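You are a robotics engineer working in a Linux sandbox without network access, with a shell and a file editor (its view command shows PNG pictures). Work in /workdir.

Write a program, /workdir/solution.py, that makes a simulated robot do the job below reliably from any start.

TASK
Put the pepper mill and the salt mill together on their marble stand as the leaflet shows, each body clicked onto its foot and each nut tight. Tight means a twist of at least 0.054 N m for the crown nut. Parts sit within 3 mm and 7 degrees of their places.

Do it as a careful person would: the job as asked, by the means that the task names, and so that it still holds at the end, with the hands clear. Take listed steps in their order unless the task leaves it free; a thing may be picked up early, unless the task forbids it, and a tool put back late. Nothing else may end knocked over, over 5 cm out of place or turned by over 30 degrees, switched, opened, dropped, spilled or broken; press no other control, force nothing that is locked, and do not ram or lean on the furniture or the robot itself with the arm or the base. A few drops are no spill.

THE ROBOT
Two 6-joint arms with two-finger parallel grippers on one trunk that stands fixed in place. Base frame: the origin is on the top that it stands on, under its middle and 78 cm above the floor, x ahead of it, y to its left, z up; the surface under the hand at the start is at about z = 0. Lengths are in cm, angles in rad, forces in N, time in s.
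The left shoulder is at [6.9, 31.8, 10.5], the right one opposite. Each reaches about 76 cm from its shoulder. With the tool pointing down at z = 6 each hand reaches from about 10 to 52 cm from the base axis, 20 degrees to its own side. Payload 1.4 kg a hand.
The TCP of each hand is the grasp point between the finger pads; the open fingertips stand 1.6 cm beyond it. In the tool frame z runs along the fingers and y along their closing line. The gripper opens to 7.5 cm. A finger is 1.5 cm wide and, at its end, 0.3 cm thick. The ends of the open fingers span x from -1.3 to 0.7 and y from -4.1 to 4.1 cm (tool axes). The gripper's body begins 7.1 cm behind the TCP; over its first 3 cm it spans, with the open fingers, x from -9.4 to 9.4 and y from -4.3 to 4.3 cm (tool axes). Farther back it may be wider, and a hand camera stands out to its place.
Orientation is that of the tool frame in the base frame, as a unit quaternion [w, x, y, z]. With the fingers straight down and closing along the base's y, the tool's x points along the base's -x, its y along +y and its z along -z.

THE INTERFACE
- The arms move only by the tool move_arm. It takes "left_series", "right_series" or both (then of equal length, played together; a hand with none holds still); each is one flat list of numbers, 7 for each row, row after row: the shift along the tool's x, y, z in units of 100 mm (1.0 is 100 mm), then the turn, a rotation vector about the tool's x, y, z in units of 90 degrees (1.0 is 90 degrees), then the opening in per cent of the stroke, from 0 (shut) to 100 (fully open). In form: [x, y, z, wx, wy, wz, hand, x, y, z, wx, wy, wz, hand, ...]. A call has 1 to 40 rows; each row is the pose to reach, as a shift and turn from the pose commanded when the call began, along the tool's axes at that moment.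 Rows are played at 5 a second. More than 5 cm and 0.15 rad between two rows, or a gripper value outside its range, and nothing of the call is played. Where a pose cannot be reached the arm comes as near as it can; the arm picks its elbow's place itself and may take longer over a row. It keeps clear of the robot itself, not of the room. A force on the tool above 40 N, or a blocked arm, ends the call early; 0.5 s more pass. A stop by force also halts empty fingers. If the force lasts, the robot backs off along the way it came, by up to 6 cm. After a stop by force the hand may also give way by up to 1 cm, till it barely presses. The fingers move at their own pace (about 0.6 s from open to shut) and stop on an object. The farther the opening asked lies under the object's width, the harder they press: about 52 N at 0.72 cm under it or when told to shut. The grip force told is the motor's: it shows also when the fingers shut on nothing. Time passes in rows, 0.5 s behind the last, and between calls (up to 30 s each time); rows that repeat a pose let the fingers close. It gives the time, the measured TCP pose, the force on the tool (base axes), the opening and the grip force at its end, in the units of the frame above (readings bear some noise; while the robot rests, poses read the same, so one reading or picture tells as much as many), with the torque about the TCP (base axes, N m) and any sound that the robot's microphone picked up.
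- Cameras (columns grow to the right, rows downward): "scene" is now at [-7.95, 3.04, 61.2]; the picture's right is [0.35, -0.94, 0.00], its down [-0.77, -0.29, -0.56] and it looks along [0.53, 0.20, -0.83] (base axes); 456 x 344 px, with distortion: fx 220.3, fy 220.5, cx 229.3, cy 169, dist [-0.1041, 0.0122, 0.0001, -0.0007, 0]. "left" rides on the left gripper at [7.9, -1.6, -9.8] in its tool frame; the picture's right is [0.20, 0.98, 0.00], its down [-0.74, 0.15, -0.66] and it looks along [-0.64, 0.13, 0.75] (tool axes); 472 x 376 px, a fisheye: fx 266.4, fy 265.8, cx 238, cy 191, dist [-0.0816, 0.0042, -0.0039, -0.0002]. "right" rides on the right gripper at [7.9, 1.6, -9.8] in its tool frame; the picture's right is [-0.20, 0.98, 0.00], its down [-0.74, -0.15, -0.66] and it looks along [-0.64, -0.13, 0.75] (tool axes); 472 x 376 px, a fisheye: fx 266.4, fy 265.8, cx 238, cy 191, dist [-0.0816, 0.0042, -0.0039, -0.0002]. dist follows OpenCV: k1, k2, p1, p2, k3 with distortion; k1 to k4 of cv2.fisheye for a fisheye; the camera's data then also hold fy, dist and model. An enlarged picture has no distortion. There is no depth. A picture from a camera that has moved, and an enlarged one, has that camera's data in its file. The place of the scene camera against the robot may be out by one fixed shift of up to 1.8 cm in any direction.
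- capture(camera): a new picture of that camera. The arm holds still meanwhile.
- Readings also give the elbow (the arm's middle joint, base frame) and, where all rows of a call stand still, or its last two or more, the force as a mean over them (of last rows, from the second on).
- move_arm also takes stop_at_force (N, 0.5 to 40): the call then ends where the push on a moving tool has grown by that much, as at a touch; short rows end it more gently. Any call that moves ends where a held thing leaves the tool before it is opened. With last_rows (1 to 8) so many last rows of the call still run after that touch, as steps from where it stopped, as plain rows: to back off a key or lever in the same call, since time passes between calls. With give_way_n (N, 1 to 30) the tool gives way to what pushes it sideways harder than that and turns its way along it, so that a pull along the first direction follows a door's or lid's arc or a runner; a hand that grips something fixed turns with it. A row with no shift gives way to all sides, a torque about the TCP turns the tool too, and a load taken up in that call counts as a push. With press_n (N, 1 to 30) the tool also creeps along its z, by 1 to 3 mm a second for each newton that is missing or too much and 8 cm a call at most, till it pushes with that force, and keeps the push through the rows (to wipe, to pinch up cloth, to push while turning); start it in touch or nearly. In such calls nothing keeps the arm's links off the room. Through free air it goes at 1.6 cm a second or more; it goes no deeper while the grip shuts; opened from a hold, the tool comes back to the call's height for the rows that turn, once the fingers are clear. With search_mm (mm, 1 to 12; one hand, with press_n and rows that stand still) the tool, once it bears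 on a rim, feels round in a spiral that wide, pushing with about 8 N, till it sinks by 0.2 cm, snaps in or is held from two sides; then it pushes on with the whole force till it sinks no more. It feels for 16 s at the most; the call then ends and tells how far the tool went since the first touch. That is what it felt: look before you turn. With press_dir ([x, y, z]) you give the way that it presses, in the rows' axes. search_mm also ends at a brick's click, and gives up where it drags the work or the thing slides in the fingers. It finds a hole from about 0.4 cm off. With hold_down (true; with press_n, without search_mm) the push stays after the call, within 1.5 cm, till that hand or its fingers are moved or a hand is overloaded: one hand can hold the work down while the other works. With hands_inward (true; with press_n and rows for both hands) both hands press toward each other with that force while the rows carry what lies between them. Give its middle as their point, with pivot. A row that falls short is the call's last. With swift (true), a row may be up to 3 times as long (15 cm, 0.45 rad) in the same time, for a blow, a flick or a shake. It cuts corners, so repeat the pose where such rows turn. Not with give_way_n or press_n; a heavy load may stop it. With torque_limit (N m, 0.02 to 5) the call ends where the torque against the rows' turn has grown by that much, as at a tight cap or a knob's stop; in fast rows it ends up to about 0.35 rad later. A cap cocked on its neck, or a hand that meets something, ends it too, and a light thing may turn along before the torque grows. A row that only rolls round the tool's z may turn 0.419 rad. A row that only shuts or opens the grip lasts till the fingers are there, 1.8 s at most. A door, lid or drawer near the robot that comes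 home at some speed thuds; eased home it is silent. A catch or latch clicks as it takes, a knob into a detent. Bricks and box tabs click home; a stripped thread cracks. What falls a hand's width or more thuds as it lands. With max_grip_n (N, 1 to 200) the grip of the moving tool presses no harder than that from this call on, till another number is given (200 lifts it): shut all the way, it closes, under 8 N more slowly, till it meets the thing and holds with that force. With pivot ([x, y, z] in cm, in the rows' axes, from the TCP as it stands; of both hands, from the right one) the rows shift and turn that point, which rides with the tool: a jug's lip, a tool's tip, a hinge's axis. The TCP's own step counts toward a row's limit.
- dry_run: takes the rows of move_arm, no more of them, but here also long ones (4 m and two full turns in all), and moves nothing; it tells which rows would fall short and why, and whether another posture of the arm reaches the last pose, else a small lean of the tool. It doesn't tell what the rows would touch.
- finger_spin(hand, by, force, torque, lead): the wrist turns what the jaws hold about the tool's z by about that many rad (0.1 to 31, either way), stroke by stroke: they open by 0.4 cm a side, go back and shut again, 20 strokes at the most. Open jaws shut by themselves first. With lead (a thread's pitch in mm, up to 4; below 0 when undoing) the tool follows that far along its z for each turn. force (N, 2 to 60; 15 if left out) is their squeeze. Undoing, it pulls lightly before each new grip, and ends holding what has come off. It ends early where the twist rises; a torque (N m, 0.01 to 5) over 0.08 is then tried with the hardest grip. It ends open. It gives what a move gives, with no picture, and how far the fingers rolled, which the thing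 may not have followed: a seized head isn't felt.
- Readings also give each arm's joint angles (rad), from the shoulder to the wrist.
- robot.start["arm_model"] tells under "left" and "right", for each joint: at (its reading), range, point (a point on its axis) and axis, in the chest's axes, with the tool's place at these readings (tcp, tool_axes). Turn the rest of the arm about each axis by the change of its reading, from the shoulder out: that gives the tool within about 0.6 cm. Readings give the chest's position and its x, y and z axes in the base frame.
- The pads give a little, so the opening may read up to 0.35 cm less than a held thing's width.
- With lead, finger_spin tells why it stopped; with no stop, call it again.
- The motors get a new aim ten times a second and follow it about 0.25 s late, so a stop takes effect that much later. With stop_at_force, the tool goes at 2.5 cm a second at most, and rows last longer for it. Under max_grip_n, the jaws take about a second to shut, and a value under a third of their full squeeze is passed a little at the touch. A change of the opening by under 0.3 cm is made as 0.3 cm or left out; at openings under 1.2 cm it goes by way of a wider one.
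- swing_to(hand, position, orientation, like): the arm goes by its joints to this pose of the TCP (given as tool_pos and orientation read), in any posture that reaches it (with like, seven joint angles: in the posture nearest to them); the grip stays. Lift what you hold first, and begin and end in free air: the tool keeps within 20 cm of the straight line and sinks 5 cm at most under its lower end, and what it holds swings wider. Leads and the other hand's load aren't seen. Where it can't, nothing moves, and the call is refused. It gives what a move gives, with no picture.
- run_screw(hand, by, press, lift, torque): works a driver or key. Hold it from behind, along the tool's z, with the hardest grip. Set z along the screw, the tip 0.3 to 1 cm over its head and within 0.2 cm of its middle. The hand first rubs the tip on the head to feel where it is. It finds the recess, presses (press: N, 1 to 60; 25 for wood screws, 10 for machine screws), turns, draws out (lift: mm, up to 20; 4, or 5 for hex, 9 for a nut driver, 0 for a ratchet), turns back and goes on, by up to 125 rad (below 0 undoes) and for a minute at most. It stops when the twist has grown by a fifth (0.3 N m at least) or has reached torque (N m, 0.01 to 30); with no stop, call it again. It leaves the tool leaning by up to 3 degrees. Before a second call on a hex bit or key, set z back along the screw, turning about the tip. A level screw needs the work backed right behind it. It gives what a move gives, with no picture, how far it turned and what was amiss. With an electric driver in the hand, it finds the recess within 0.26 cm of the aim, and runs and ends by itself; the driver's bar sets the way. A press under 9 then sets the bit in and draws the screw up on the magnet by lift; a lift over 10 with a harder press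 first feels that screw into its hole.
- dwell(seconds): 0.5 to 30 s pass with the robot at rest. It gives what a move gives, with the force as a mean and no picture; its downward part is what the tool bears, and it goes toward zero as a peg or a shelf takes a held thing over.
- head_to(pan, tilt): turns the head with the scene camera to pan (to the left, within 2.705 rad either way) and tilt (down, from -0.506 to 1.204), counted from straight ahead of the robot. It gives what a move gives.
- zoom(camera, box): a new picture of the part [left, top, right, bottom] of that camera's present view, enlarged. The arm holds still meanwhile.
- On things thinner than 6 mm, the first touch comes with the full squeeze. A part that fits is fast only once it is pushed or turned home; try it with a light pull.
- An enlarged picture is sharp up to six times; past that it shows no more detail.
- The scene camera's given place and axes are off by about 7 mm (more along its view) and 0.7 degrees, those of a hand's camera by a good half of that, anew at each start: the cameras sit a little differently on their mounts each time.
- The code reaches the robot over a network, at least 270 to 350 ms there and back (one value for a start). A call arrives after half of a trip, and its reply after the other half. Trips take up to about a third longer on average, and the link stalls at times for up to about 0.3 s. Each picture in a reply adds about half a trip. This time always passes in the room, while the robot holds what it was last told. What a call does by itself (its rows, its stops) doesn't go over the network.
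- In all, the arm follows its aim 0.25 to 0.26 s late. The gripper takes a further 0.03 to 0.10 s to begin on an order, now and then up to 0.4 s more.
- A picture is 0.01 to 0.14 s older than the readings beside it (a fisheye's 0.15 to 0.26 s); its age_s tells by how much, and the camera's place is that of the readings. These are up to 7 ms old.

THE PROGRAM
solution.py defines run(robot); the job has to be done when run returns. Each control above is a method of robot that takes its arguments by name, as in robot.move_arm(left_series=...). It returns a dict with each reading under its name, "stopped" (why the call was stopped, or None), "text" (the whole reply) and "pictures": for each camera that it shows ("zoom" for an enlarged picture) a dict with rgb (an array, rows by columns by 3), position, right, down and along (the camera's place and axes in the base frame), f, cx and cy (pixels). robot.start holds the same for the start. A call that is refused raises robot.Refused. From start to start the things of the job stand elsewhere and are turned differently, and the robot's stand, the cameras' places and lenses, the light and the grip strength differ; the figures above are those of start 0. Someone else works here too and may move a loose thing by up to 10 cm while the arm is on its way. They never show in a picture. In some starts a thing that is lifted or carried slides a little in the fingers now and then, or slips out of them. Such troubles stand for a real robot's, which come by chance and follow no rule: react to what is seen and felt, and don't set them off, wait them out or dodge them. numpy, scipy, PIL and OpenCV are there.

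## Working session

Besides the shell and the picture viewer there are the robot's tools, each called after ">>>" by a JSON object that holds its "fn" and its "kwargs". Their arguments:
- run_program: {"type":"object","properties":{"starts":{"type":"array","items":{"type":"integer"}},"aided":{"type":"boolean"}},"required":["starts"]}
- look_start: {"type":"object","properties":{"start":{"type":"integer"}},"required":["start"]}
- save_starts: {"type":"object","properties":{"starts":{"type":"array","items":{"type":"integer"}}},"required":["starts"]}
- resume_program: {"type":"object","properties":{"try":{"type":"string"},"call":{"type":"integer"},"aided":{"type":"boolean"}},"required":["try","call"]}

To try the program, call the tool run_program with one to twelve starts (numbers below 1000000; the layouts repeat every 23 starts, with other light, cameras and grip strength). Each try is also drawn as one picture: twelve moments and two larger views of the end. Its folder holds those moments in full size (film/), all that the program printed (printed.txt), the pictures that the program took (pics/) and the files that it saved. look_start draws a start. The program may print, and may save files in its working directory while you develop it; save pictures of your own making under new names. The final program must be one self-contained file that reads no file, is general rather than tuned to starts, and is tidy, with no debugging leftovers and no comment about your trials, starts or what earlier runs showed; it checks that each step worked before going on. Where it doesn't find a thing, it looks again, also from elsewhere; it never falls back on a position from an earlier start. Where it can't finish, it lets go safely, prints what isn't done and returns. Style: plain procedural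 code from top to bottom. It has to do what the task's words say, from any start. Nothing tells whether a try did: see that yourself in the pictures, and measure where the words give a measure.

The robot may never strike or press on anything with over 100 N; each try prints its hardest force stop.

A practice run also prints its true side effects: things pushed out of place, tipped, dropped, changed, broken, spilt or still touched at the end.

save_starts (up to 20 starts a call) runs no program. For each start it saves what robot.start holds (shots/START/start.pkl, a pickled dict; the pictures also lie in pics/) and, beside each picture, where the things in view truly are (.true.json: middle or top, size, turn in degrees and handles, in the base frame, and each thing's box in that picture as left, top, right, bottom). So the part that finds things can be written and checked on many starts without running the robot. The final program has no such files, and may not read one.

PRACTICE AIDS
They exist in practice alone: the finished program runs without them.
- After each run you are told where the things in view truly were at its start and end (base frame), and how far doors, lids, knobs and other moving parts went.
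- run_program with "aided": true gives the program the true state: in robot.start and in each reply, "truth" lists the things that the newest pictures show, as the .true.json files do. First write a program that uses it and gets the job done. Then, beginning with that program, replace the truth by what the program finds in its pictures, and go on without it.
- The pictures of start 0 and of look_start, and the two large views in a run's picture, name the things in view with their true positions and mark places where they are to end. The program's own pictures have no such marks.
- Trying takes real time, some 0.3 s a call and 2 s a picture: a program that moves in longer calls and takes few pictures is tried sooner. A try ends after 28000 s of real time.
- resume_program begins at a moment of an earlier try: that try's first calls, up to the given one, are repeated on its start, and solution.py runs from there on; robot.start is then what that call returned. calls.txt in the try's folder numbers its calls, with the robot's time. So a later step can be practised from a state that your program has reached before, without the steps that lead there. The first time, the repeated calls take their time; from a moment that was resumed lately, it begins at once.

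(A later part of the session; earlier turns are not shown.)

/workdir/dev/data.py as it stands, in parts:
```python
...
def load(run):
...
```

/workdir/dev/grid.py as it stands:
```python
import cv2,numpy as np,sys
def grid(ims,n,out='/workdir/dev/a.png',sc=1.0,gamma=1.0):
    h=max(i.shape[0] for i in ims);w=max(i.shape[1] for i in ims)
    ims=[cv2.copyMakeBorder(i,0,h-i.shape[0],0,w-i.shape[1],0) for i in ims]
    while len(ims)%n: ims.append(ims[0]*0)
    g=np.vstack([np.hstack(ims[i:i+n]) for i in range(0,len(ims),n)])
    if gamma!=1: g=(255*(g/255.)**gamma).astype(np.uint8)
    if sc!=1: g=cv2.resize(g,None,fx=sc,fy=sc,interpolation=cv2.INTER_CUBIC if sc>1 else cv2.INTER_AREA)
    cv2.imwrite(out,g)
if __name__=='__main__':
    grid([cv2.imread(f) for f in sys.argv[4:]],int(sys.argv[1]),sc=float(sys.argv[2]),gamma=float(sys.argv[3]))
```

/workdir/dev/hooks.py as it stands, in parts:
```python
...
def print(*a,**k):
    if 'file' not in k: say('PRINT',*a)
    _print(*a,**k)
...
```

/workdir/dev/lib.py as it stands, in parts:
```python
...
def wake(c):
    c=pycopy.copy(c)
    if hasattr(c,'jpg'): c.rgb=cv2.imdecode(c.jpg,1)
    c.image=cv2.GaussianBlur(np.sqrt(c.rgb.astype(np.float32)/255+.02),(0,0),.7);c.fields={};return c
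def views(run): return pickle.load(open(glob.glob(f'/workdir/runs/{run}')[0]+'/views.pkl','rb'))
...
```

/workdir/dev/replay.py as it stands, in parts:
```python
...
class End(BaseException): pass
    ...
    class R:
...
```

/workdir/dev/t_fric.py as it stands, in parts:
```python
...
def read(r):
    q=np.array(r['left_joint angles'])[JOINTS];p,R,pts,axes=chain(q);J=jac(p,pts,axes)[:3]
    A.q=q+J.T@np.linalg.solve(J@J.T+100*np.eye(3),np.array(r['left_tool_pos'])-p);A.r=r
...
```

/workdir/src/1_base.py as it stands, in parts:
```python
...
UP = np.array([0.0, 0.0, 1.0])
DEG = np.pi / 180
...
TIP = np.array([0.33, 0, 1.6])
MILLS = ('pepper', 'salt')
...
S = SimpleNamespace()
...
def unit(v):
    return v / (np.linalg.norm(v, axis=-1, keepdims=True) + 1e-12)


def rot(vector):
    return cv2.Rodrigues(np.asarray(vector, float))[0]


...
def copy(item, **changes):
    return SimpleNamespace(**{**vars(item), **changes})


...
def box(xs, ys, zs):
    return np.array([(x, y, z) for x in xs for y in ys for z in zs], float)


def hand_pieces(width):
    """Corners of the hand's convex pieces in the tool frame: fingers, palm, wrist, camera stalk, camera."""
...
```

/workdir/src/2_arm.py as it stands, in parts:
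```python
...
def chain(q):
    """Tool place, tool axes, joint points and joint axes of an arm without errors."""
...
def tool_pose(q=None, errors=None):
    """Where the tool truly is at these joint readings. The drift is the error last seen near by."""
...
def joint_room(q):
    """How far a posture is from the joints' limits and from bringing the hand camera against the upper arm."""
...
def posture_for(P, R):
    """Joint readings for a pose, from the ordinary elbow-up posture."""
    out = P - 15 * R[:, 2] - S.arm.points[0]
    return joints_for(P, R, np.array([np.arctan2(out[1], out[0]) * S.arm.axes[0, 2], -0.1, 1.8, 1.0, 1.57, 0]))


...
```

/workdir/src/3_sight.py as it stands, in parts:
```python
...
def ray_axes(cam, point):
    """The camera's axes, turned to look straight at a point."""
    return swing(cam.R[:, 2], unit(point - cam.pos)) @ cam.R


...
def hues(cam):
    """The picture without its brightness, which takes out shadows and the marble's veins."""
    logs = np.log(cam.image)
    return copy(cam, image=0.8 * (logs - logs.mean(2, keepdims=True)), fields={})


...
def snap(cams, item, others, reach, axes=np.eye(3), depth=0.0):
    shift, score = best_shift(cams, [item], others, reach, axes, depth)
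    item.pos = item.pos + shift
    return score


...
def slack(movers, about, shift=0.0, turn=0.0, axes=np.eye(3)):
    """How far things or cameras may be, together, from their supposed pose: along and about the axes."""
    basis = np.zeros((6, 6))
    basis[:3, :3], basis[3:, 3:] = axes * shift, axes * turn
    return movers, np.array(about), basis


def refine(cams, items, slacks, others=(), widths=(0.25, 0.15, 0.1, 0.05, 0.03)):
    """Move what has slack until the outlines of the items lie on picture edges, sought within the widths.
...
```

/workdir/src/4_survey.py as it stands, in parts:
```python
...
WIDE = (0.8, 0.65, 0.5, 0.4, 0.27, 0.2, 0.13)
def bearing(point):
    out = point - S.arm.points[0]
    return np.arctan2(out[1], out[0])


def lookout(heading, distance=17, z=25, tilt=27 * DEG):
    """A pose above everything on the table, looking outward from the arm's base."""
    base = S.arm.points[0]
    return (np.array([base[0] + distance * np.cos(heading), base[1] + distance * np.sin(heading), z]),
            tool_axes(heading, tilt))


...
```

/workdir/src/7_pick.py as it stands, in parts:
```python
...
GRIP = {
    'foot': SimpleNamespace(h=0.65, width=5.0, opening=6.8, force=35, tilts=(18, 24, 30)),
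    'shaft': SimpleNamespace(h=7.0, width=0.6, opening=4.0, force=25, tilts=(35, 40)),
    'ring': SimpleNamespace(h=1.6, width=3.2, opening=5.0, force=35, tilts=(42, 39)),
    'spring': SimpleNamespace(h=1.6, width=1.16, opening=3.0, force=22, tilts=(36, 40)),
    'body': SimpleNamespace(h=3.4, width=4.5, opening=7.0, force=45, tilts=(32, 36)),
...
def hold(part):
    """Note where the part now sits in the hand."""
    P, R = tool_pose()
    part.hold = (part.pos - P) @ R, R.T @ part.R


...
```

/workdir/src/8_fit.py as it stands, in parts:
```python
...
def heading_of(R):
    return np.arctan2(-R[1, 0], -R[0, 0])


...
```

View /workdir/dev/a.png

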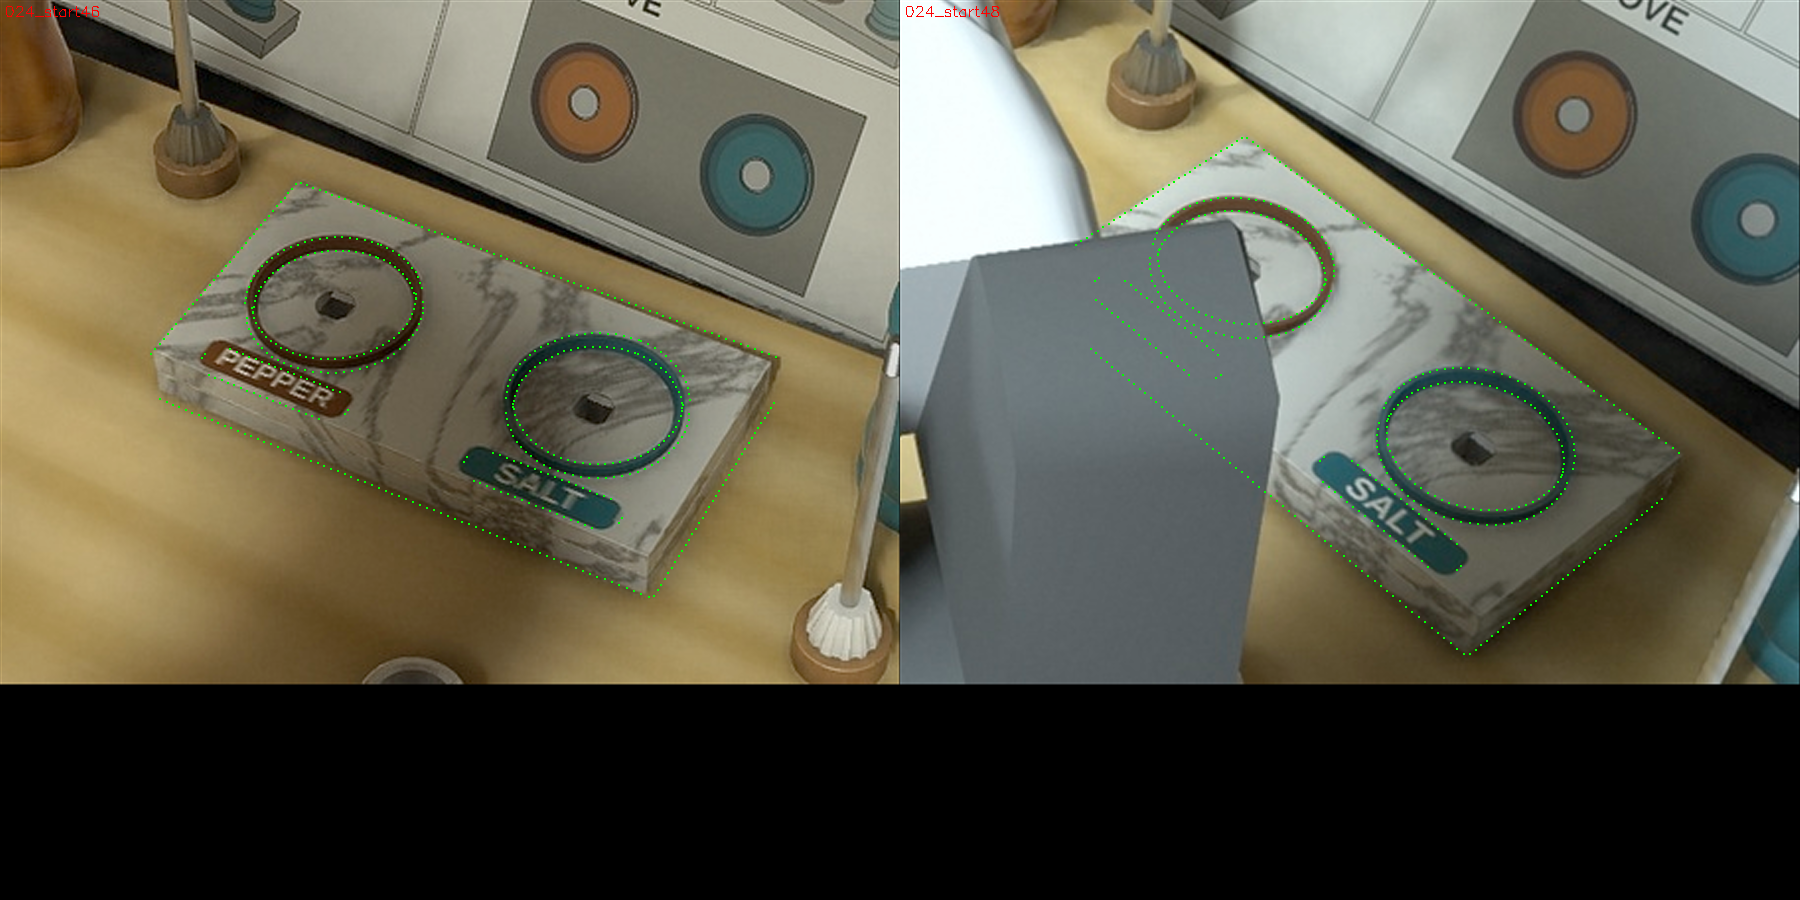

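```bash
cd /workdir/dev; cat replay.py; cat > cs2.py <<'E'
from lib import *
import os
from multiprocessing import Pool
def one(d):
    run=os.path.basename(d)
    V=views(run);cks=sorted(glob.glob(d+'/ck_*'))
    if not cks: return ''
    vars(S).update(pickle.load(open(cks[0],'rb')))
    sc=[v for v in V if v.fn=='look' and v.args[-1]=='scene' and v.n<40]
    old=S.lens['scene'];raw=wake(sc[-1].cams[0]);S.parts={};S.holders=[]
    out=f'{run} old s{S.stand.support:.2f}'
    stand=copy(S.stand)
    # as the program would: stand seen with the nominal camera
    plain=hues(raw);res=[]
    seen=copy(stand);snap([plain],seen,(),4.0,ray_axes(raw,seen.pos),2.5)
    refine([plain],[seen],[slack([seen],seen.pos,1.5,[.014,.014,.06])],(),WIDE)
    for depth in (0,-1.2,1.2,-2.4,2.4):
        s=copy(seen,pos=seen.pos+depth*unit(seen.pos-raw.pos));loose=[slack([s],s.pos,1.5,.014)]
        refine([plain],[s],loose,(),WIDE[3:]);refine([raw],[s],loose,(),(0.13,.1,.05))
        turn=S.stand.R@s.R.T;pos=S.stand.pos+turn@(raw.pos-s.pos)
        res.append(f'{s.support:.2f}{pos-old.pos}')
    return out+' '+' '.join(res)
with Pool(2) as P:
    for r in P.imap(one,sorted(glob.glob('/workdir/runs/02[24]_start*'))): print(r,flush=True)
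E
OMP_NUM_THREADS=1 python3 cs2.py
```

```text
"""replay.py RUN.. : get_ready + survey against logged replies"""
import lib,time
from lib import *
class End(BaseException): pass
def robot_for(run):
    log=pickle.load(open(f'/workdir/runs/{run}/log.pkl','rb'))
    log_=log
    class R:
        class Refused(Exception): pass
        start=log_[0][2];log=log_;i=0;truth=[]
        def __getattr__(s,n):
            def f(**k):
                R.i+=1
                while run.startswith('021') and 5<R.i<22 and n=='zoom' and log[R.i+1][0]=='zoom': R.i+=1
                if R.i>=len(log_) or log_[R.i][0]!=n: raise End(f'{R.i} {n}')
                r=dict(log[R.i][2]);R.truth=R.truth+r.get('truth',[])
                r['pictures']={c:dict(p,rgb=cv2.imdecode(p['rgb'],1)) for c,p in r.get('pictures',{}).items()}
                return r
            return f
    return R()
if __name__=='__main__':
  for run in sys.argv[1:]:
    r=robot_for(run);t0=time.time()
    old=pickle.load(open(sorted(glob.glob(f'/workdir/runs/{run}/ck_*'))[0],'rb'))
    get_ready(r);print(run,'mount',S.mount.pos,old['mount'].pos,'stand',S.stand.pos,old['stand'].pos,round(S.stand.support,2),len(S.sights),'scene',S.lens['scene'].pos,old['lens']['scene'].pos,rotvec(S.lens['scene'].R@old['lens']['scene'].R.T)/DEG,round(time.time()-t0))
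    survey(0);r.truth=r.truth+r.log[75][2]['truth']+r.log[66][2]['truth'];ts=np.r_[[t for t in r.truth if t['name']=='marble mill stand'][0]['centre'][:2],5.6]
    for (m,k),p in S.parts.items():
        c=(on_axis(p,height(k)/2)-S.stand.pos)@S.stand.R+ts
        t=min([t for t in r.truth if k in t['name'] and 'size' in t and 'holder' not in t['name']],key=lambda t:np.linalg.norm(c-t['centre']))
        print('  ',m,k,t['name'],c-t['centre'],round(p.score,2),round(lean(p)/DEG,1),t['tilt'],p.colour)
    print(round(time.time()-t0))
022_start0 old s0.95 0.94[-0.08  0.2   0.21] 0.94[-0.08  0.16  0.17] 0.94[-0.08  0.22  0.24] 0.94[-0.07  0.13  0.16] 0.93[-0.09  0.26  0.27]
022_start10 old s0.95 0.94[-0.07  0.37  0.34] 0.94[-0.07  0.33  0.31] 0.94[-0.07  0.39  0.36] 0.94[-0.07  0.3   0.28] 0.94[-0.07  0.44  0.4 ]
022_start11 old s0.97 0.96[-0.13  0.43  0.35] 0.96[-0.13  0.42  0.35] 0.96[-0.13  0.47  0.39] 0.96[-0.14  0.38  0.29] 0.96[-0.12  0.49  0.42]
022_start12 old s0.98 0.97[-0.01  0.13  0.11] 0.96[-0.01  0.1   0.08] 0.96[-0.01  0.16  0.13] 0.97[-0.02  0.08  0.05] 0.96[-0.    0.18  0.16]
022_start13 old s0.95 0.95[-0.06  0.47 -0.18] 0.95[-0.06  0.46 -0.22] 0.95[-0.06  0.5  -0.14] 0.95[-0.06  0.43 -0.22] 0.95[-0.06  0.53 -0.1 ]
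022_start15 old s0.94 0.92[ 0.11 -0.22 -0.  ] 0.92[ 0.1  -0.27 -0.05] 0.92[ 0.11 -0.17  0.04] 0.92[ 0.1  -0.29 -0.08] 0.92[ 0.12 -0.12  0.09]
022_start2 old s0.96 0.95[-0.    0.15  0.29] 0.95[-0.01  0.12  0.25] 0.95[-0.    0.17  0.31] 0.95[-0.01  0.09  0.21] 0.96[0.   0.2  0.35]
022_start21 old s0.97 0.97[-0.13  0.53  0.19] 0.97[-0.14  0.51  0.18] 0.96[-0.13  0.56  0.21] 0.97[-0.14  0.49  0.16] 0.97[-0.13  0.58  0.22]
022_start3 old s0.97 0.95[-0.02  0.23  0.32] 0.95[-0.01  0.2   0.29] 0.95[-0.02  0.27  0.35] 0.95[-0.01  0.16  0.25] 0.95[-0.02  0.31  0.39]
022_start4 old s0.95 0.95[ 0.03 -0.09 -0.08] 0.95[ 0.04 -0.13 -0.11] 0.94[ 0.02 -0.04 -0.03] 0.95[ 0.04 -0.17 -0.15] 0.94[ 0.02 -0.01  0.01]
022_start6 old s0.95 0.95[-0.05  0.3   0.  ] 0.95[-0.05  0.27 -0.07] 0.95[-0.05  0.36  0.07] 0.95[-0.05  0.22 -0.11] 0.93[-0.    0.5   0.87]
022_start8 old s0.97 0.96[0.07 0.12 0.27] 0.96[0.07 0.1  0.26] 0.96[0.07 0.14 0.28] 0.96[0.07 0.09 0.24] 0.96[0.07 0.16 0.3 ]
024_start39 old s0.97 0.96[ 0.03 -0.07 -0.  ] 0.96[ 0.03 -0.1  -0.02] 0.96[ 0.03 -0.03  0.04] 0.96[ 0.03 -0.12 -0.04] 0.96[0.02 0.02 0.09]
024_start42 old s0.96 0.94[0.05 0.18 0.33] 0.94[0.05 0.15 0.31] 0.94[0.05 0.23 0.37] 0.94[0.05 0.1  0.26] 0.94[0.05 0.25 0.4 ]
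024_start44 old s0.97 0.95[ 0.04 -0.03  0.  ] 0.95[ 0.04 -0.04 -0.01] 0.95[ 0.04 -0.01  0.01] 0.95[ 0.04 -0.06 -0.02] 0.95[0.05 0.01 0.04]
024_start46 old s0.77 0.95[-1.53  1.    1.59] 0.95[-1.53  0.97  1.56] 0.96[-1.53  1.04  1.64] 0.95[-1.53  0.93  1.52] 0.95[-1.53  1.08  1.68]
024_start48 old s0.78 0.77[-0.01  0.16  0.14] 0.77[-0.01  0.13  0.12] 0.77[-0.    0.19  0.18] 0.77[-0.    0.09  0.08] 0.77[-0.    0.21  0.21]
024_start49 old s0.95 0.93[-0.04  0.05 -0.  ] 0.93[-0.04  0.02 -0.04] 0.93[-0.04  0.09  0.06] 0.93[-0.04 -0.02 -0.06] 0.93[-0.04  0.13  0.11]
024_start50 old s0.92 0.93[-0.01  0.18 -0.25] 0.93[-0.01  0.15 -0.28] 0.93[-0.01  0.21 -0.23] 0.93[-0.01  0.12 -0.31] 0.94[-0.01  0.23 -0.2 ]
024_start51 old s0.96 0.94[0.01 0.08 0.27] 0.94[0.   0.05 0.22] 0.94[0.   0.12 0.3 ] 0.94[0.01 0.   0.17] 0.94[0.   0.16 0.35]
024_start52 old s0.95 0.93[0.06 0.03 0.2 ] 0.93[ 0.05 -0.01  0.15] 0.93[0.07 0.08 0.26] 0.93[ 0.05 -0.06  0.11] 0.93[0.07 0.16 0.36]
024_start54 old s0.95 0.94[0.03 0.01 0.04] 0.95[ 0.03 -0.    0.03] 0.94[0.03 0.04 0.06] 0.95[ 0.03 -0.02  0.02] 0.95[0.03 0.06 0.07]
```

```bash
cd /workdir/dev; cat > el.py <<'E'
from lib import *
d='/workdir/runs/024_start48';vars(S).update(pickle.load(open(sorted(glob.glob(d+'/ck_*'))[0],'rb')))
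S.errors*=0;eye=np.array([-8,3.5,62.])
for h,dist in ((60,17),(70,17),(90,17),(60,22),(70,22),(70,26),(90,22),(90,26),(45,26),(110,22)):
    q=posture_for(*lookout(h*DEG,dist));P,R,pts,_=chain(q);o=[]
    links=np.vstack([np.linspace(a,b,20) for a,b in zip(pts[1:],list(pts[2:])+[P])]+[P+R@[8.7,-1.5,-10.4]])
    for off in ((0,0),(-5,5),(0,5),(-5,-10),(0,-10)):
        X=np.r_[np.array([39.5,30.2])+off,5.6]+box((-4.6,0,4.6),(-9,-4,0,4,9),[0])
        u=unit(X-eye);D=np.linalg.norm(np.cross(links[:,None]-eye,u[None]),axis=2);o.append(D.min())
    print(h,dist,'elbow',pts[2],np.array(o),round(joint_room(q),2))
E
OMP_NUM_THREADS=1 python3 el.py
```

```text
60 17 elbow [ 0.75 20.89 33.75] [ 9.51  6.56  8.25 10.51 12.13] 0.06
70 17 elbow [ 2.41 20.12 33.75] [ 8.31  5.5   7.24  8.81 10.55] 0.06
90 17 elbow [ 6.01 19.48 33.75] [5.71 3.17 5.04 5.67 7.44] 0.06
60 22 elbow [ 2.7  24.25 35.45] [ 9.72  6.71  8.48 11.2  12.61] 0.14
70 22 elbow [ 3.74 23.77 35.45] [ 8.62  5.73  7.56 10.19 11.58] 0.14
70 26 elbow [ 4.93 27.02 36.39] [ 9.81  6.59  8.21 12.45 13.54] 0.18
90 22 elbow [ 6.01 23.37 35.45] [6.61 3.6  5.51 8.63 9.89] 0.14
90 26 elbow [ 6.01 26.83 36.39] [ 8.97  5.73  7.29 11.84 12.85] 0.18
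45 26 elbow [ 3.77 27.76 36.39] [11.13  7.92  9.53 13.59 14.76] 0.18
110 22 elbow [ 8.28 23.77 35.45] [5.19 1.91 3.78 8.05 9.04] 0.14
```

```bash
cd /workdir/dev; cat > el.py <<'E'
from lib import *
d='/workdir/runs/024_start48';vars(S).update(pickle.load(open(sorted(glob.glob(d+'/ck_*'))[0],'rb')))
S.errors*=0;eye=np.array([-8,3.5,62.])
for h,dist,z in [(h,d,z) for h in (40,50,60,75) for d in (22,27,32) for z in (25,)]:
    o=[];o2=[]
    for off in ((0,0),(-5,5),(0,5),(-5,-10),(0,-10)):
        c=np.r_[np.array([39.5,30.2])+off,5.6]
        q=posture_for(*lookout(bearing(c)+h*DEG,dist,z));P,R,pts,_=chain(q)
        links=np.vstack([np.linspace(a,b,20) for a,b in zip(pts[1:],list(pts[2:]))]);hand=np.vstack(hand_pieces(7.5))@R.T+P
        X=c+box((-4.6,0,4.6),(-9,-4,0,4,9),[0])
        u=unit(X-eye);o.append(np.linalg.norm(np.cross(links[:,None]-eye,u[None]),axis=2).min());o2.append(np.linalg.norm(np.cross(hand[:,None]-eye,u[None]),axis=2).min())
    print(h,dist,z,np.array(o),np.array(o2),round(joint_room(q),2))
E
OMP_NUM_THREADS=1 python3 el.py; grep -c . ../runs/024_start48/calls.txt; head -8 ../runs/024_start48/calls.txt | cut -c1-200
```

```text
40 22 25 [11.37  7.55  9.29 15.04 15.9 ] [ 8.79  6.26  7.56 10.59 11.82] 0.14
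40 27 25 [11.38  7.69  9.38 14.34 15.78] [10.32  8.85  9.26 12.09 12.74] 0.19
40 32 25 [11.43  7.94  9.81 13.54 15.23] [12.7  11.95 11.77 13.69 14.5 ] 0.2
50 22 25 [10.65  6.68  8.56 14.36 15.34] [10.42  7.79  9.08 12.16 13.43] 0.14
50 27 25 [10.99  7.34  8.99 14.14 15.43] [12.55 10.68 11.49 14.27 15.06] 0.19
50 32 25 [11.85  8.36 10.23 13.94 15.65] [15.25 13.94 14.31 16.63 17.35] 0.2
60 22 25 [ 9.68  5.7   7.66 13.34 14.44] [11.79  9.24 10.42 13.73 14.98] 0.14
60 27 25 [10.62  7.01  8.62 13.89 15.04] [14.74 12.57 13.54 16.35 17.34] 0.19
60 32 25 [12.27  8.76 10.64 14.35 16.07] [17.84 16.08 16.89 19.35 20.09] 0.2
75 22 25 [ 8.05  4.08  6.13 11.64 12.76] [13.73 10.97 12.34 15.84 16.98] 0.14
75 27 25 [10.1   6.57  8.12 13.47 14.5 ] [17.41 14.99 16.16 19.3  20.29] 0.19
75 32 25 [12.83  9.32 11.18 14.94 16.66] [21.24 19.08 20.12 22.91 23.83] 0.2
471
1 0.9 s swing_to
2 6.1 s move_arm
3 9.7 s move_arm
4 10.1 s zoom
5 11.2 s zoom
6 12.8 s zoom
7 15.5 s move_arm
8 17.6 s move_arm
```

```bash
cd /workdir; grep -A42 "install pepper nut" runs/024_start49/trace.txt | cut -c1-220; grep -B6 -A6 "stroke 20" runs/024_start39/trace.txt | head -16 | cut -c1-220;  grep -A22 "install pepper head" runs/024_start54/trace.txt | cut -c1-220
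```

```text
[370 758s] #### install pepper nut
[372 766s] sight nut d [-0.38 -0.08  0.51] z 0.51 s 1.0 off [-0.4   0.   -2.15] | E[-0.37 -0.08  0.51] y-90 t0 L-2.0
[374 769s] sight nut d [-0.07  0.13 -0.06] z 0.45 s 0.91 off [ 0.03  0.24 -0.  ] | E[-0.44  0.06  0.45] y-90 t0 L-2.0
[375 773s] trim [0.03 0.24] -> [0.08 0.04] 1
[377 778s] == picked the pepper nut 1.6 heading -8
[377 778s] fit heading -11
[380 783s] watch nut d [ 0.49  0.11 -0.26] L 14.8 off [0.48 0.15] lean [-0.2  0.1] tip [0.05 0.03] s 0.98 0.66 [1.0, 0.7] | E[ 0.08  0.05 -0.  ] y-89 t1 L14.8
[383 794s] trim [-0.07 -0.01] -> [ 0.1  -0.13] 2
[385 794s] watch nut d [ 0.05 -0.09 -0.02] L 13.73 off [-0.14  0.05] lean [ 2.3 -0.2] tip [0.11 0.04] s 0.94 0.53 [1.0, 0.9] | E[ 0.09  0.04 -0.07] y-89 t2 L13.7
[387 802s] trim [ 0.12 -0.04] -> [0.08 0.01] 2
[389 802s] watch nut d [-0.01 -0.02  0.03] L 13.78 off [-0.13 -0.01] lean [ 2.7 -0.1] tip [0.12 0.04] s 0.9 0.55 [1.0, 0.9] | E[ 0.11  0.09 -0.02] y-89 t2 L13.8
[390 806s] dip 1.18 0.92
[392 806s] watch nut d [-0.01 -0.   -0.02] L 12.83 off [0.15 0.03] lean [2.5 0.4] tip [-0.02  0.04] s 0.9 0.52 [1.0, 0.4] | E[0.09 0.04 0.03] y-89 t1 L12.8
[394 819s] stroke 1 0 0.441 1.56 24.0 [0.09, -0.06, 0.07] [-2.8, -1.5, -0.2]
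[395 828s] stroke 2 0 0.48 1.6 23.5 [0.02, 0.0, 0.06] [-3.3, -1.9, 0.3]
[396 833s] STOPPED move_arm stopped in row 17 (left hand): the held thing left the tool; the commanded pose is now the measured one
[396 833s]    TEXT stopped in row 17 (left hand): the held thing left the tool; the commanded pose is now the measured one
[397 834s] stroke 3 1 0.02 0.0 20.6 [0.0, -0.02, -0.02] [-0.4, -1.4, 1.0]
[400 836s] watch nut d [-0.13  0.02  0.01] L 12.84 off [0.02 0.05] lean [2.2 0.5] tip [ 0.01 -0.03] s 0.85 0.61 [1.0, 0.3] | E[-0.04  0.06  0.04] y55 t0 L12.8
[401 845s] stroke 4 0 0.496 1.6 24.0 [0.05, 0.01, 0.06] [-1.9, -1.0, -0.6]
[402 853s] stroke 5 0 0.514 1.56 24.2 [0.02, 0.01, 0.01] [-4.0, -1.6, 0.0]
[404 853s] watch nut d [ 0.24 -0.25 -0.14] L 12.69 off [ 0.27 -0.19] lean [ 2.3 -1.1] tip [-0.03 -0.  ] s 0.91 0.52 [0.9, 0.3] | E[ 0.2   0.09 -0.01] y-86 t1 L12.7
[405 863s] stroke 6 0 0.489 1.6 23.3 [0.04, -0.01, 0.08] [-4.3, -2.0, 0.4]
[406 872s] stroke 7 0 0.348 1.6 24.4 [0.08, -0.04, 0.03] [-2.5, -0.9, -0.5]
[407 880s] stroke 8 0 0.489 1.52 24.1 [0.01, -0.06, 0.08] [-3.4, -2.0, 0.7]
[408 889s] stroke 9 0 0.488 1.6 22.7 [0.03, -0.04, 0.07] [-2.7, -1.1, -0.4]
[409 894s] STOPPED move_arm stopped in row 17 (left hand): the held thing left the tool; the commanded pose is now the measured one
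[409 894s]    TEXT stopped in row 17 (left hand): the held thing left the tool; the commanded pose is now the measured one
[410 895s] stroke 10 1 0.07 0.0 0.2 [0.06, -0.04, -0.03] [-0.2, -0.3, 0.1]
[413 897s] watch nut d [-0.27  0.25 -0.05] L 12.65 off [0.   0.05] lean [ 1.6 -0.6] tip [-0.  0.] s 0.87 0.48 [1.0, 0.0] | E[0.03 0.05 0.05] y-100 t0 L12.6
[414 905s] stroke 11 0 0.449 1.6 24.7 [0.03, -0.04, 0.08] [-3.7, -1.7, 0.2]
[415 913s] stroke 12 0 0.52 1.56 22.7 [0.03, -0.01, 0.06] [-3.0, -1.1, 0.0]
[416 922s] stroke 13 0 0.451 1.52 21.2 [0.08, -0.04, 0.04] [-4.2, -0.7, 0.3]
[417 930s] stroke 14 0 0.239 1.52 22.7 [0.05, -0.03, 0.07] [-2.9, -2.0, 0.1]
[418 939s] stroke 15 0 0.5 1.56 22.8 [0.05, 0.03, 0.1] [-2.9, -1.7, 0.5]
[420 939s] watch nut d [ 0.03 -0.15 -0.15] L 12.5 off [ 0.04 -0.1 ] lean [ 1.  -0.3] tip [0. 0.] s 0.88 0.59 [1.0, 0.0] | E[ 0.05  0.1  -0.  ] y-167 t1 L12.5
[421 949s] stroke 16 0 0.52 1.6 24.1 [0.08, -0.01, 0.07] [-3.4, -2.2, -0.4]
[422 957s] stroke 17 0 0.459 1.6 23.6 [0.11, -0.06, 0.05] [-2.0, -1.8, -0.1]
[423 966s] STOPPED move_arm stopped in row 30 (left hand): the held thing left the tool; the commanded pose is now the measured one
[423 966s]    TEXT stopped in row 30 (left hand): the held thing left the tool; the commanded pose is now the measured one
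[424 967s] STOPPED swing_to stopped (left hand): the held thing left the tool; the commanded pose is now the measured one
[424 967s]    TEXT stopped (left hand): the held thing left the tool; the commanded pose is now the measured one
[424 967s] stroke 18 1 0.0 0.0 12.1 [-0.01, -0.01, -0.01] [0.0, -0.8, 0.0]
[420 953s] stroke 16 0 0.53 1.57 26.3 [0.06, -0.07, 0.08] [-3.0, -2.3, -3.6]
[421 962s] stroke 17 0 0.5 1.55 25.8 [0.04, -0.05, 0.06] [-3.1, -2.4, -2.1]
[422 972s] stroke 18 0 0.48 1.54 25.2 [0.06, -0.04, 0.04] [-2.5, -1.7, -2.9]
[423 981s] stroke 19 0 0.53 1.53 26.0 [0.06, -0.02, 0.06] [-3.1, -1.7, -2.3]
[424 991s] STOPPED move_arm stopped in row 34 (left hand): the held thing left the tool; the commanded pose is now the measured one
[424 991s]    TEXT stopped in row 34 (left hand): the held thing left the tool; the commanded pose is now the measured one
[425 992s] stroke 20 1 0.0 0.0 41.1 [-0.01, 0.0, -0.01] [0.2, -0.5, 1.3]
[428 994s] watch nut d [ 0.02 -0.04 -0.08] L 12.32 off [-0.07  0.1 ] lean [ 3.3 -2.7] tip [0. 0.] s 0.78 0.44 [0.9, 0.0] | E[-0.13  0.16  0.12] y-102 t0 L12.2
[429 1003s] stroke 21 2 0.59 1.55 24.4 [0.08, 0.04, 0.13] [-4.0, -1.9, 0.1]
[431 1003s] watch nut d [ 0.12 -0.14 -0.09] L 12.23 off [ 0.04 -0.04] lean [ 1.3 -1.3] tip [0. 0.] s 0.96 0.55 [0.9, 0.0] | E[-0.04  0.04  0.03] y-105 t1 L12.2
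[435 1008s] watch nut d [-0.01  0.1   0.05] L 12.25 off [-0.01  0.1 ] lean [ 0.7 -1.2] tip [0. 0.] s 0.9 0.6 [0.9, 0.0] | E[0.   0.08 0.05] y-103 t0 L12.2
[435 1008s] #### install salt nut
[437 1015s] sight nut d [-0.13 -0.08  0.39] z 0.39 s 0.88 off [-0.02 -0.04 -2.05] | E[-0.27  0.07  0.39] y-90 t0 L-2.0
--
[475 1197s] stroke 15 0 0.491 1.6 26.0 [-0.03, -0.02, 0.04] [-3.0, -1.9, -2.6]
[477 1197s] watch nut d [-0.02  0.06 -0.15] L 12.4 off [0.01 0.18] lean [1.3 0.7] tip [0. 0.] s 0.91 0.57 [0.9, 0.0] | E[ 0.03 -0.02  0.1 ] y-67 t1 L12.4
[309 646s] #### install pepper head
[311 655s] sight head d [-0.45 -0.08  0.24] z 0.24 s 0.96 off [-0.11 -0.22 -3.31] | E[-0.49  0.05  0.19] y-90 t0 L-2.0
[313 658s] sight head d [ 0.11 -0.14 -0.05] z 0.2 s 0.97 off [ 0.13  0.01 -0.06] | E[-0.37 -0.09  0.15] y-90 t0 L-2.0
[315 663s] == picked the pepper head 4.95 heading 3
[315 663s] fit heading -29
[316 667s] STOPPED move_arm stopped in row 6 (left hand): the held thing left the tool; the commanded pose is now the measured one
[316 667s]    TEXT stopped in row 6 (left hand): the held thing left the tool; the commanded pose is now the measured one
[317 668s] PRINT the pepper head has slipped out of the fingers; trying again
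[336 698s] survey 14 shead[-4.3 29.4] phead[ 5.3 31. ] pnut[-16.3  23.6] snut[-16.3  18.1]
[338 710s] sight head d [-0.31 -0.39  0.16] z 0.16 s 0.97 off [-0.24 -0.39 -3.86] | E[-0.26 -0.15  0.11] y-91 t0 L-2.0
[340 713s] sight head d [-0.06 -0.03 -0.03] z 0.13 s 0.92 off [ 0.11  0.14 -0.01] | E[-0.32 -0.18  0.08] y-91 t0 L-2.0
[342 720s] trim [0.11 0.14] -> [-0.13 -0.15] 2
[344 725s] == picked the pepper head 4.95 heading 6
[344 725s] fit heading -29
[347 730s] watch head d [0.11 0.11 0.01] L 14.47 off [0.17 0.25] lean [-0.1 -0.9] tip [-0.08 -0.  ] s 0.87 0.66 [1.0, 0.9] | E[-0.14  0.03  0.12] y-125 t1 L14.3
[349 738s] trim [-0.19 -0.09] -> [-0.04  0.03] 1
[351 738s] watch head d [-0.01  0.02  0.01] L 13.55 off [-0.14 -0.  ] lean [ 1.5 -0.2] tip [-0.04  0.01] s 0.89 0.61 [1.0, 0.8] | E[-0.1   0.09 -0.  ] y-125 t2 L13.4
[354 748s] trim [-0.28  0.01] -> [ 0.01 -0.07] 2
[356 748s] watch head d [ 0.02 -0.1   0.01] L 13.55 off [-0.13 -0.02] lean [ 1.3 -0.1] tip [-0.03  0.01] s 0.89 0.61 [1.0, 0.9] | E[-0.09  0.08 -0.  ] y-125 t1 L13.4
[359 759s] trim [-0.07  0.05] -> [-0.06 -0.01] 2
[361 759s] watch head d [-0.05 -0.02  0.01] L 13.42 off [-0.08  0.  ] lean [ 1.  -0.2] tip [-0.03  0.01] s 0.9 0.61 [1.0, 0.8] | E[-0.05  0.1   0.07] y-126 t1 L13.3
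[364 769s] trim [-0.46  0.1 ] -> [ 0.24 -0.09] 2
[366 769s] watch head d [ 0.03 -0.02 -0.01] L 13.71 off [-0.39  0.1 ] lean [ 1.4 -0.2] tip [-0.03  0.01] s 0.91 0.6 [1.0, 0.8] | E[-0.05  0.09  0.06] y-126 t2 L13.6
```

```bash
cd /workdir; for d in runs/024_start*; do [ -f $d/trace.txt ] || continue; python3 - $d <<'E'
import sys,re,numpy as np
np.set_printoptions(precision=2,suppress=True)
T=open(sys.argv[1]+'/trace.txt').read().split('\n')
o={};last=None;first=False
for l in T:
    m=re.search(r'sight (\w+) .* z ([-\d.]+) s',l)
    if m: last=(m[1],m[2])
    if '== picked' in l: first=True
    m=re.search(r'watch (\w+) d \[(.*?)\]',l)
    if m and first:
        first=False;d=np.array(m[2].split(),float);o.setdefault(m[1],[]).append(f'{last[1]}({d[0]:.1f},{d[2]:.1f})')
print(sys.argv[1][14:],' '.join(k+' '+' '.join(v) for k,v in o.items()))
E
done
```

```text
39 foot 0.17(0.2,-0.0) 0.16(0.2,-0.0) shaft 0.07(-0.1,0.1) 0.13(-0.1,0.1) ring 0.17(0.1,-0.1) 0.03(-0.1,0.0) spring 0.06(0.1,0.1) -0.0(0.1,0.1) body 0.11(-0.0,0.0) 0.15(0.1,0.1) head 0.26(0.2,-0.0) 0.25(0.1,-0.1) nut 0.38(0.3,-0.2) 0.29(0.6,-0.2)
42 foot 0.1(0.3,0.1) 0.17(0.2,-0.1) shaft -0.04(-0.0,0.1) 0.05(-0.1,0.1) ring 0.15(0.1,0.0) 0.02(0.0,-0.1) spring 0.05(0.3,-0.0) 0.03(0.3,0.1) body -0.02(0.2,0.1) 0.06(0.1,0.1) head 0.13(0.2,-0.1) 0.1(0.3,-0.0) nut 0.28(0.5,-0.2) 0.26(0.4,-0.2)
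44 foot 0.12(0.3,0.1) 0.23(0.3,0.0) shaft 0.03(-0.1,0.1) 0.08(0.0,0.1) ring 0.23(0.4,0.1) 0.07(0.3,0.1) spring 0.14(0.1,0.1) 0.11(0.1,0.1) body 0.06(0.1,0.1) 0.1(0.1,0.0) head 0.18(0.2,0.0) 0.2(0.3,-0.0) nut 0.38(0.3,-0.2) 0.25(0.2,-0.2)
46 foot 0.09(0.4,-0.1) 0.15(0.3,-0.6) shaft 0.0(0.2,-0.2) 0.07(0.0,-0.1) ring 0.12(0.5,-0.1) -0.01(0.3,-0.2) spring 0.04(0.5,-0.2) 0.07(0.4,-0.1) 0.06(0.2,-0.0)
48 foot 0.21(0.3,-0.1) 0.15(0.4,0.0) shaft 0.03(-0.0,0.0) 0.11(0.1,-0.0) ring 0.22(0.3,0.1) 0.12(0.1,-0.1) spring 0.16(0.1,0.0) 0.13(0.2,0.0) body 0.05(0.7,-1.5) 0.02(0.3,-0.8) head 0.15(0.1,-0.0) 0.17(0.3,-0.0) nut 0.42(0.5,-0.1) 0.36(0.5,-0.1)
49 foot 0.18(0.3,-0.1) 0.18(0.3,0.0) shaft 0.05(-0.1,0.1) 0.08(-0.0,0.0) ring 0.25(0.2,0.2) 0.04(0.1,-0.1) spring 0.21(0.2,-0.1) 0.09(0.2,0.1) body 0.14(0.1,0.1) 0.11(0.1,0.0) head 0.31(0.3,-0.0) 0.3(0.4,0.0) nut 0.45(0.5,-0.3) 0.32(0.4,-0.3)
50 foot 0.13(0.3,0.1) 0.11(0.1,0.0) shaft 0.02(-0.1,0.0) 0.04(0.1,0.1) ring 0.23(0.3,0.2) 0.01(0.5,0.1) spring 0.17(-0.0,0.0) 0.19(0.1,0.1) body -0.03(0.1,0.2) -0.03(0.2,0.1) head 0.17(0.1,-0.0) 0.23(0.2,0.0) nut 0.31(0.2,-0.0) 0.46(0.5,-0.2)
51 foot 0.24(0.2,0.2) 0.02(0.3,0.0) shaft 0.06(-0.1,0.2) 0.01(-0.1,0.1) ring 0.36(0.1,0.1) -0.03(0.1,0.1) spring 0.18(0.1,0.1) 0.23(0.0,0.1) body 0.19(0.1,0.1) -0.09(0.1,0.1) head 0.42(0.2,0.1) 0.36(0.1,0.1) nut 0.51(0.5,-0.2) 0.37(0.2,-0.1)
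52 foot 0.21(0.3,0.1) 0.17(0.4,0.0) shaft 0.04(0.0,0.1) 0.19(-0.0,-0.0) ring 0.38(0.2,0.1) -0.01(0.1,-0.1) spring 0.09(0.0,0.1) 0.13(0.3,0.1) body 0.09(0.1,0.1) 0.07(0.1,0.0) head 0.31(0.2,-0.0) 0.41(0.3,-0.1) nut 0.52(0.3,-0.3) 0.31(0.4,-0.2)
54 foot 0.11(0.3,0.1) 0.16(0.1,0.1) shaft 0.02(0.0,0.1) 0.07(-0.1,0.0) ring 0.26(0.4,0.1) 0.02(0.4,0.1) spring 0.1(0.1,0.1) 0.09(0.0,0.1) body 0.04(0.2,0.1) 0.04(0.1,-0.0) head 0.13(0.1,0.0) 0.23(0.2,-0.0) nut 0.35(0.1,-0.1) 0.27(0.1,-0.1)
```

```bash
cd /workdir/dev; cat ev_loose.py; cat > nh.py <<'E'
from lib import *
for d in sorted(glob.glob('/workdir/runs/024_start*')):
    try: V=views(d.split('/')[-1])
    except Exception: continue
    o=[]
    for m in MILLS:
        vs=[v for v in V if v.fn=='watch' and v.key==(m,'nut')]
        for v in vs[:2]:
            vars(S).update(pickle.loads(v.post));p=S.parts[v.key];R=tool_pose()[1]
            off=R@(p.hold[0]+GRIP['nut'].h*p.hold[1][:,2]-TIP);o.append(off@rot(UP*heading_of(R)))
    print(d[-2:],*o)
E
OMP_NUM_THREADS=1 python3 nh.py
```

```text
import lib,os,collections
from lib import *
res=collections.defaultdict(list);new={}
for d in sorted(glob.glob(f'/workdir/runs/{sys.argv[1]}_start*')):
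    run=os.path.basename(d)
    if run=='022_start15': continue
    for v in views(run):
        if v.fn!='sight_loose': continue
        vars(S).update(pickle.loads(v.post));old=S.parts[v.key]
        vars(S).update(pickle.loads(v.pre));p=S.parts[v.key];lib.look=lambda *a:wake(v.cams[0])
        try: sight_loose(p,v.reach)
        except Trouble: pass
        new[run,v.n]=p
        res[p.kind].append((p.support,old.support))
        if np.linalg.norm(p.pos-old.pos)>.25 or p.support<.68: print(run[9:],v.n,v.key,v.reach,'d',p.pos-old.pos,'z',round(p.pos[2]-board_z(),2),'s',round(old.support,2),'->',round(p.support,2))
for k,v in res.items(): print(k,len(v),np.percentile(v,[10,25,50],axis=0).T)
pickle.dump(new,open('loose_new.pkl','wb'))
39 [ 0.34 -0.03 -0.22] [ 0.34 -0.02 -0.22] [ 0.15 -0.04  0.08] [ 0.19 -0.02  0.07]
42 [ 0.28 -0.01 -0.08] [ 0.2  -0.03 -0.03] [ 0.28  0.   -0.1 ] [ 0.22 -0.01 -0.07]
44 [ 0.19 -0.04 -0.08] [ 0.2  -0.03 -0.08] [ 0.32 -0.02  0.08] [ 0.24 -0.03  0.11]
46
48 [ 0.39 -0.01 -0.19] [ 0.35  0.   -0.18] [ 0.18 -0.02  0.08] [ 0.18 -0.01  0.07]
49 [ 0.41 -0.02 -0.18] [ 0.36 -0.02 -0.17] [ 0.26  0.01 -0.22] [ 0.19 -0.01 -0.19]
50 [0.08 0.01 0.1 ] [0.05 0.   0.12] [ 0.21  0.01 -0.1 ] [ 0.11 -0.01 -0.06]
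51 [ 0.31  0.   -0.1 ] [ 0.26 -0.   -0.07] [ 0.06 -0.02 -0.06] [ 0.09 -0.01 -0.08]
52 [ 0.14 -0.04  0.  ] [ 0.17 -0.02 -0.01] [ 0.36  0.02 -0.05] [ 0.32  0.   -0.03]
54 [-0.13 -0.01 -0.17] [-0.18 -0.03 -0.14] [ 0.12 -0.01 -0.02] [-0.02 -0.03  0.08]
```

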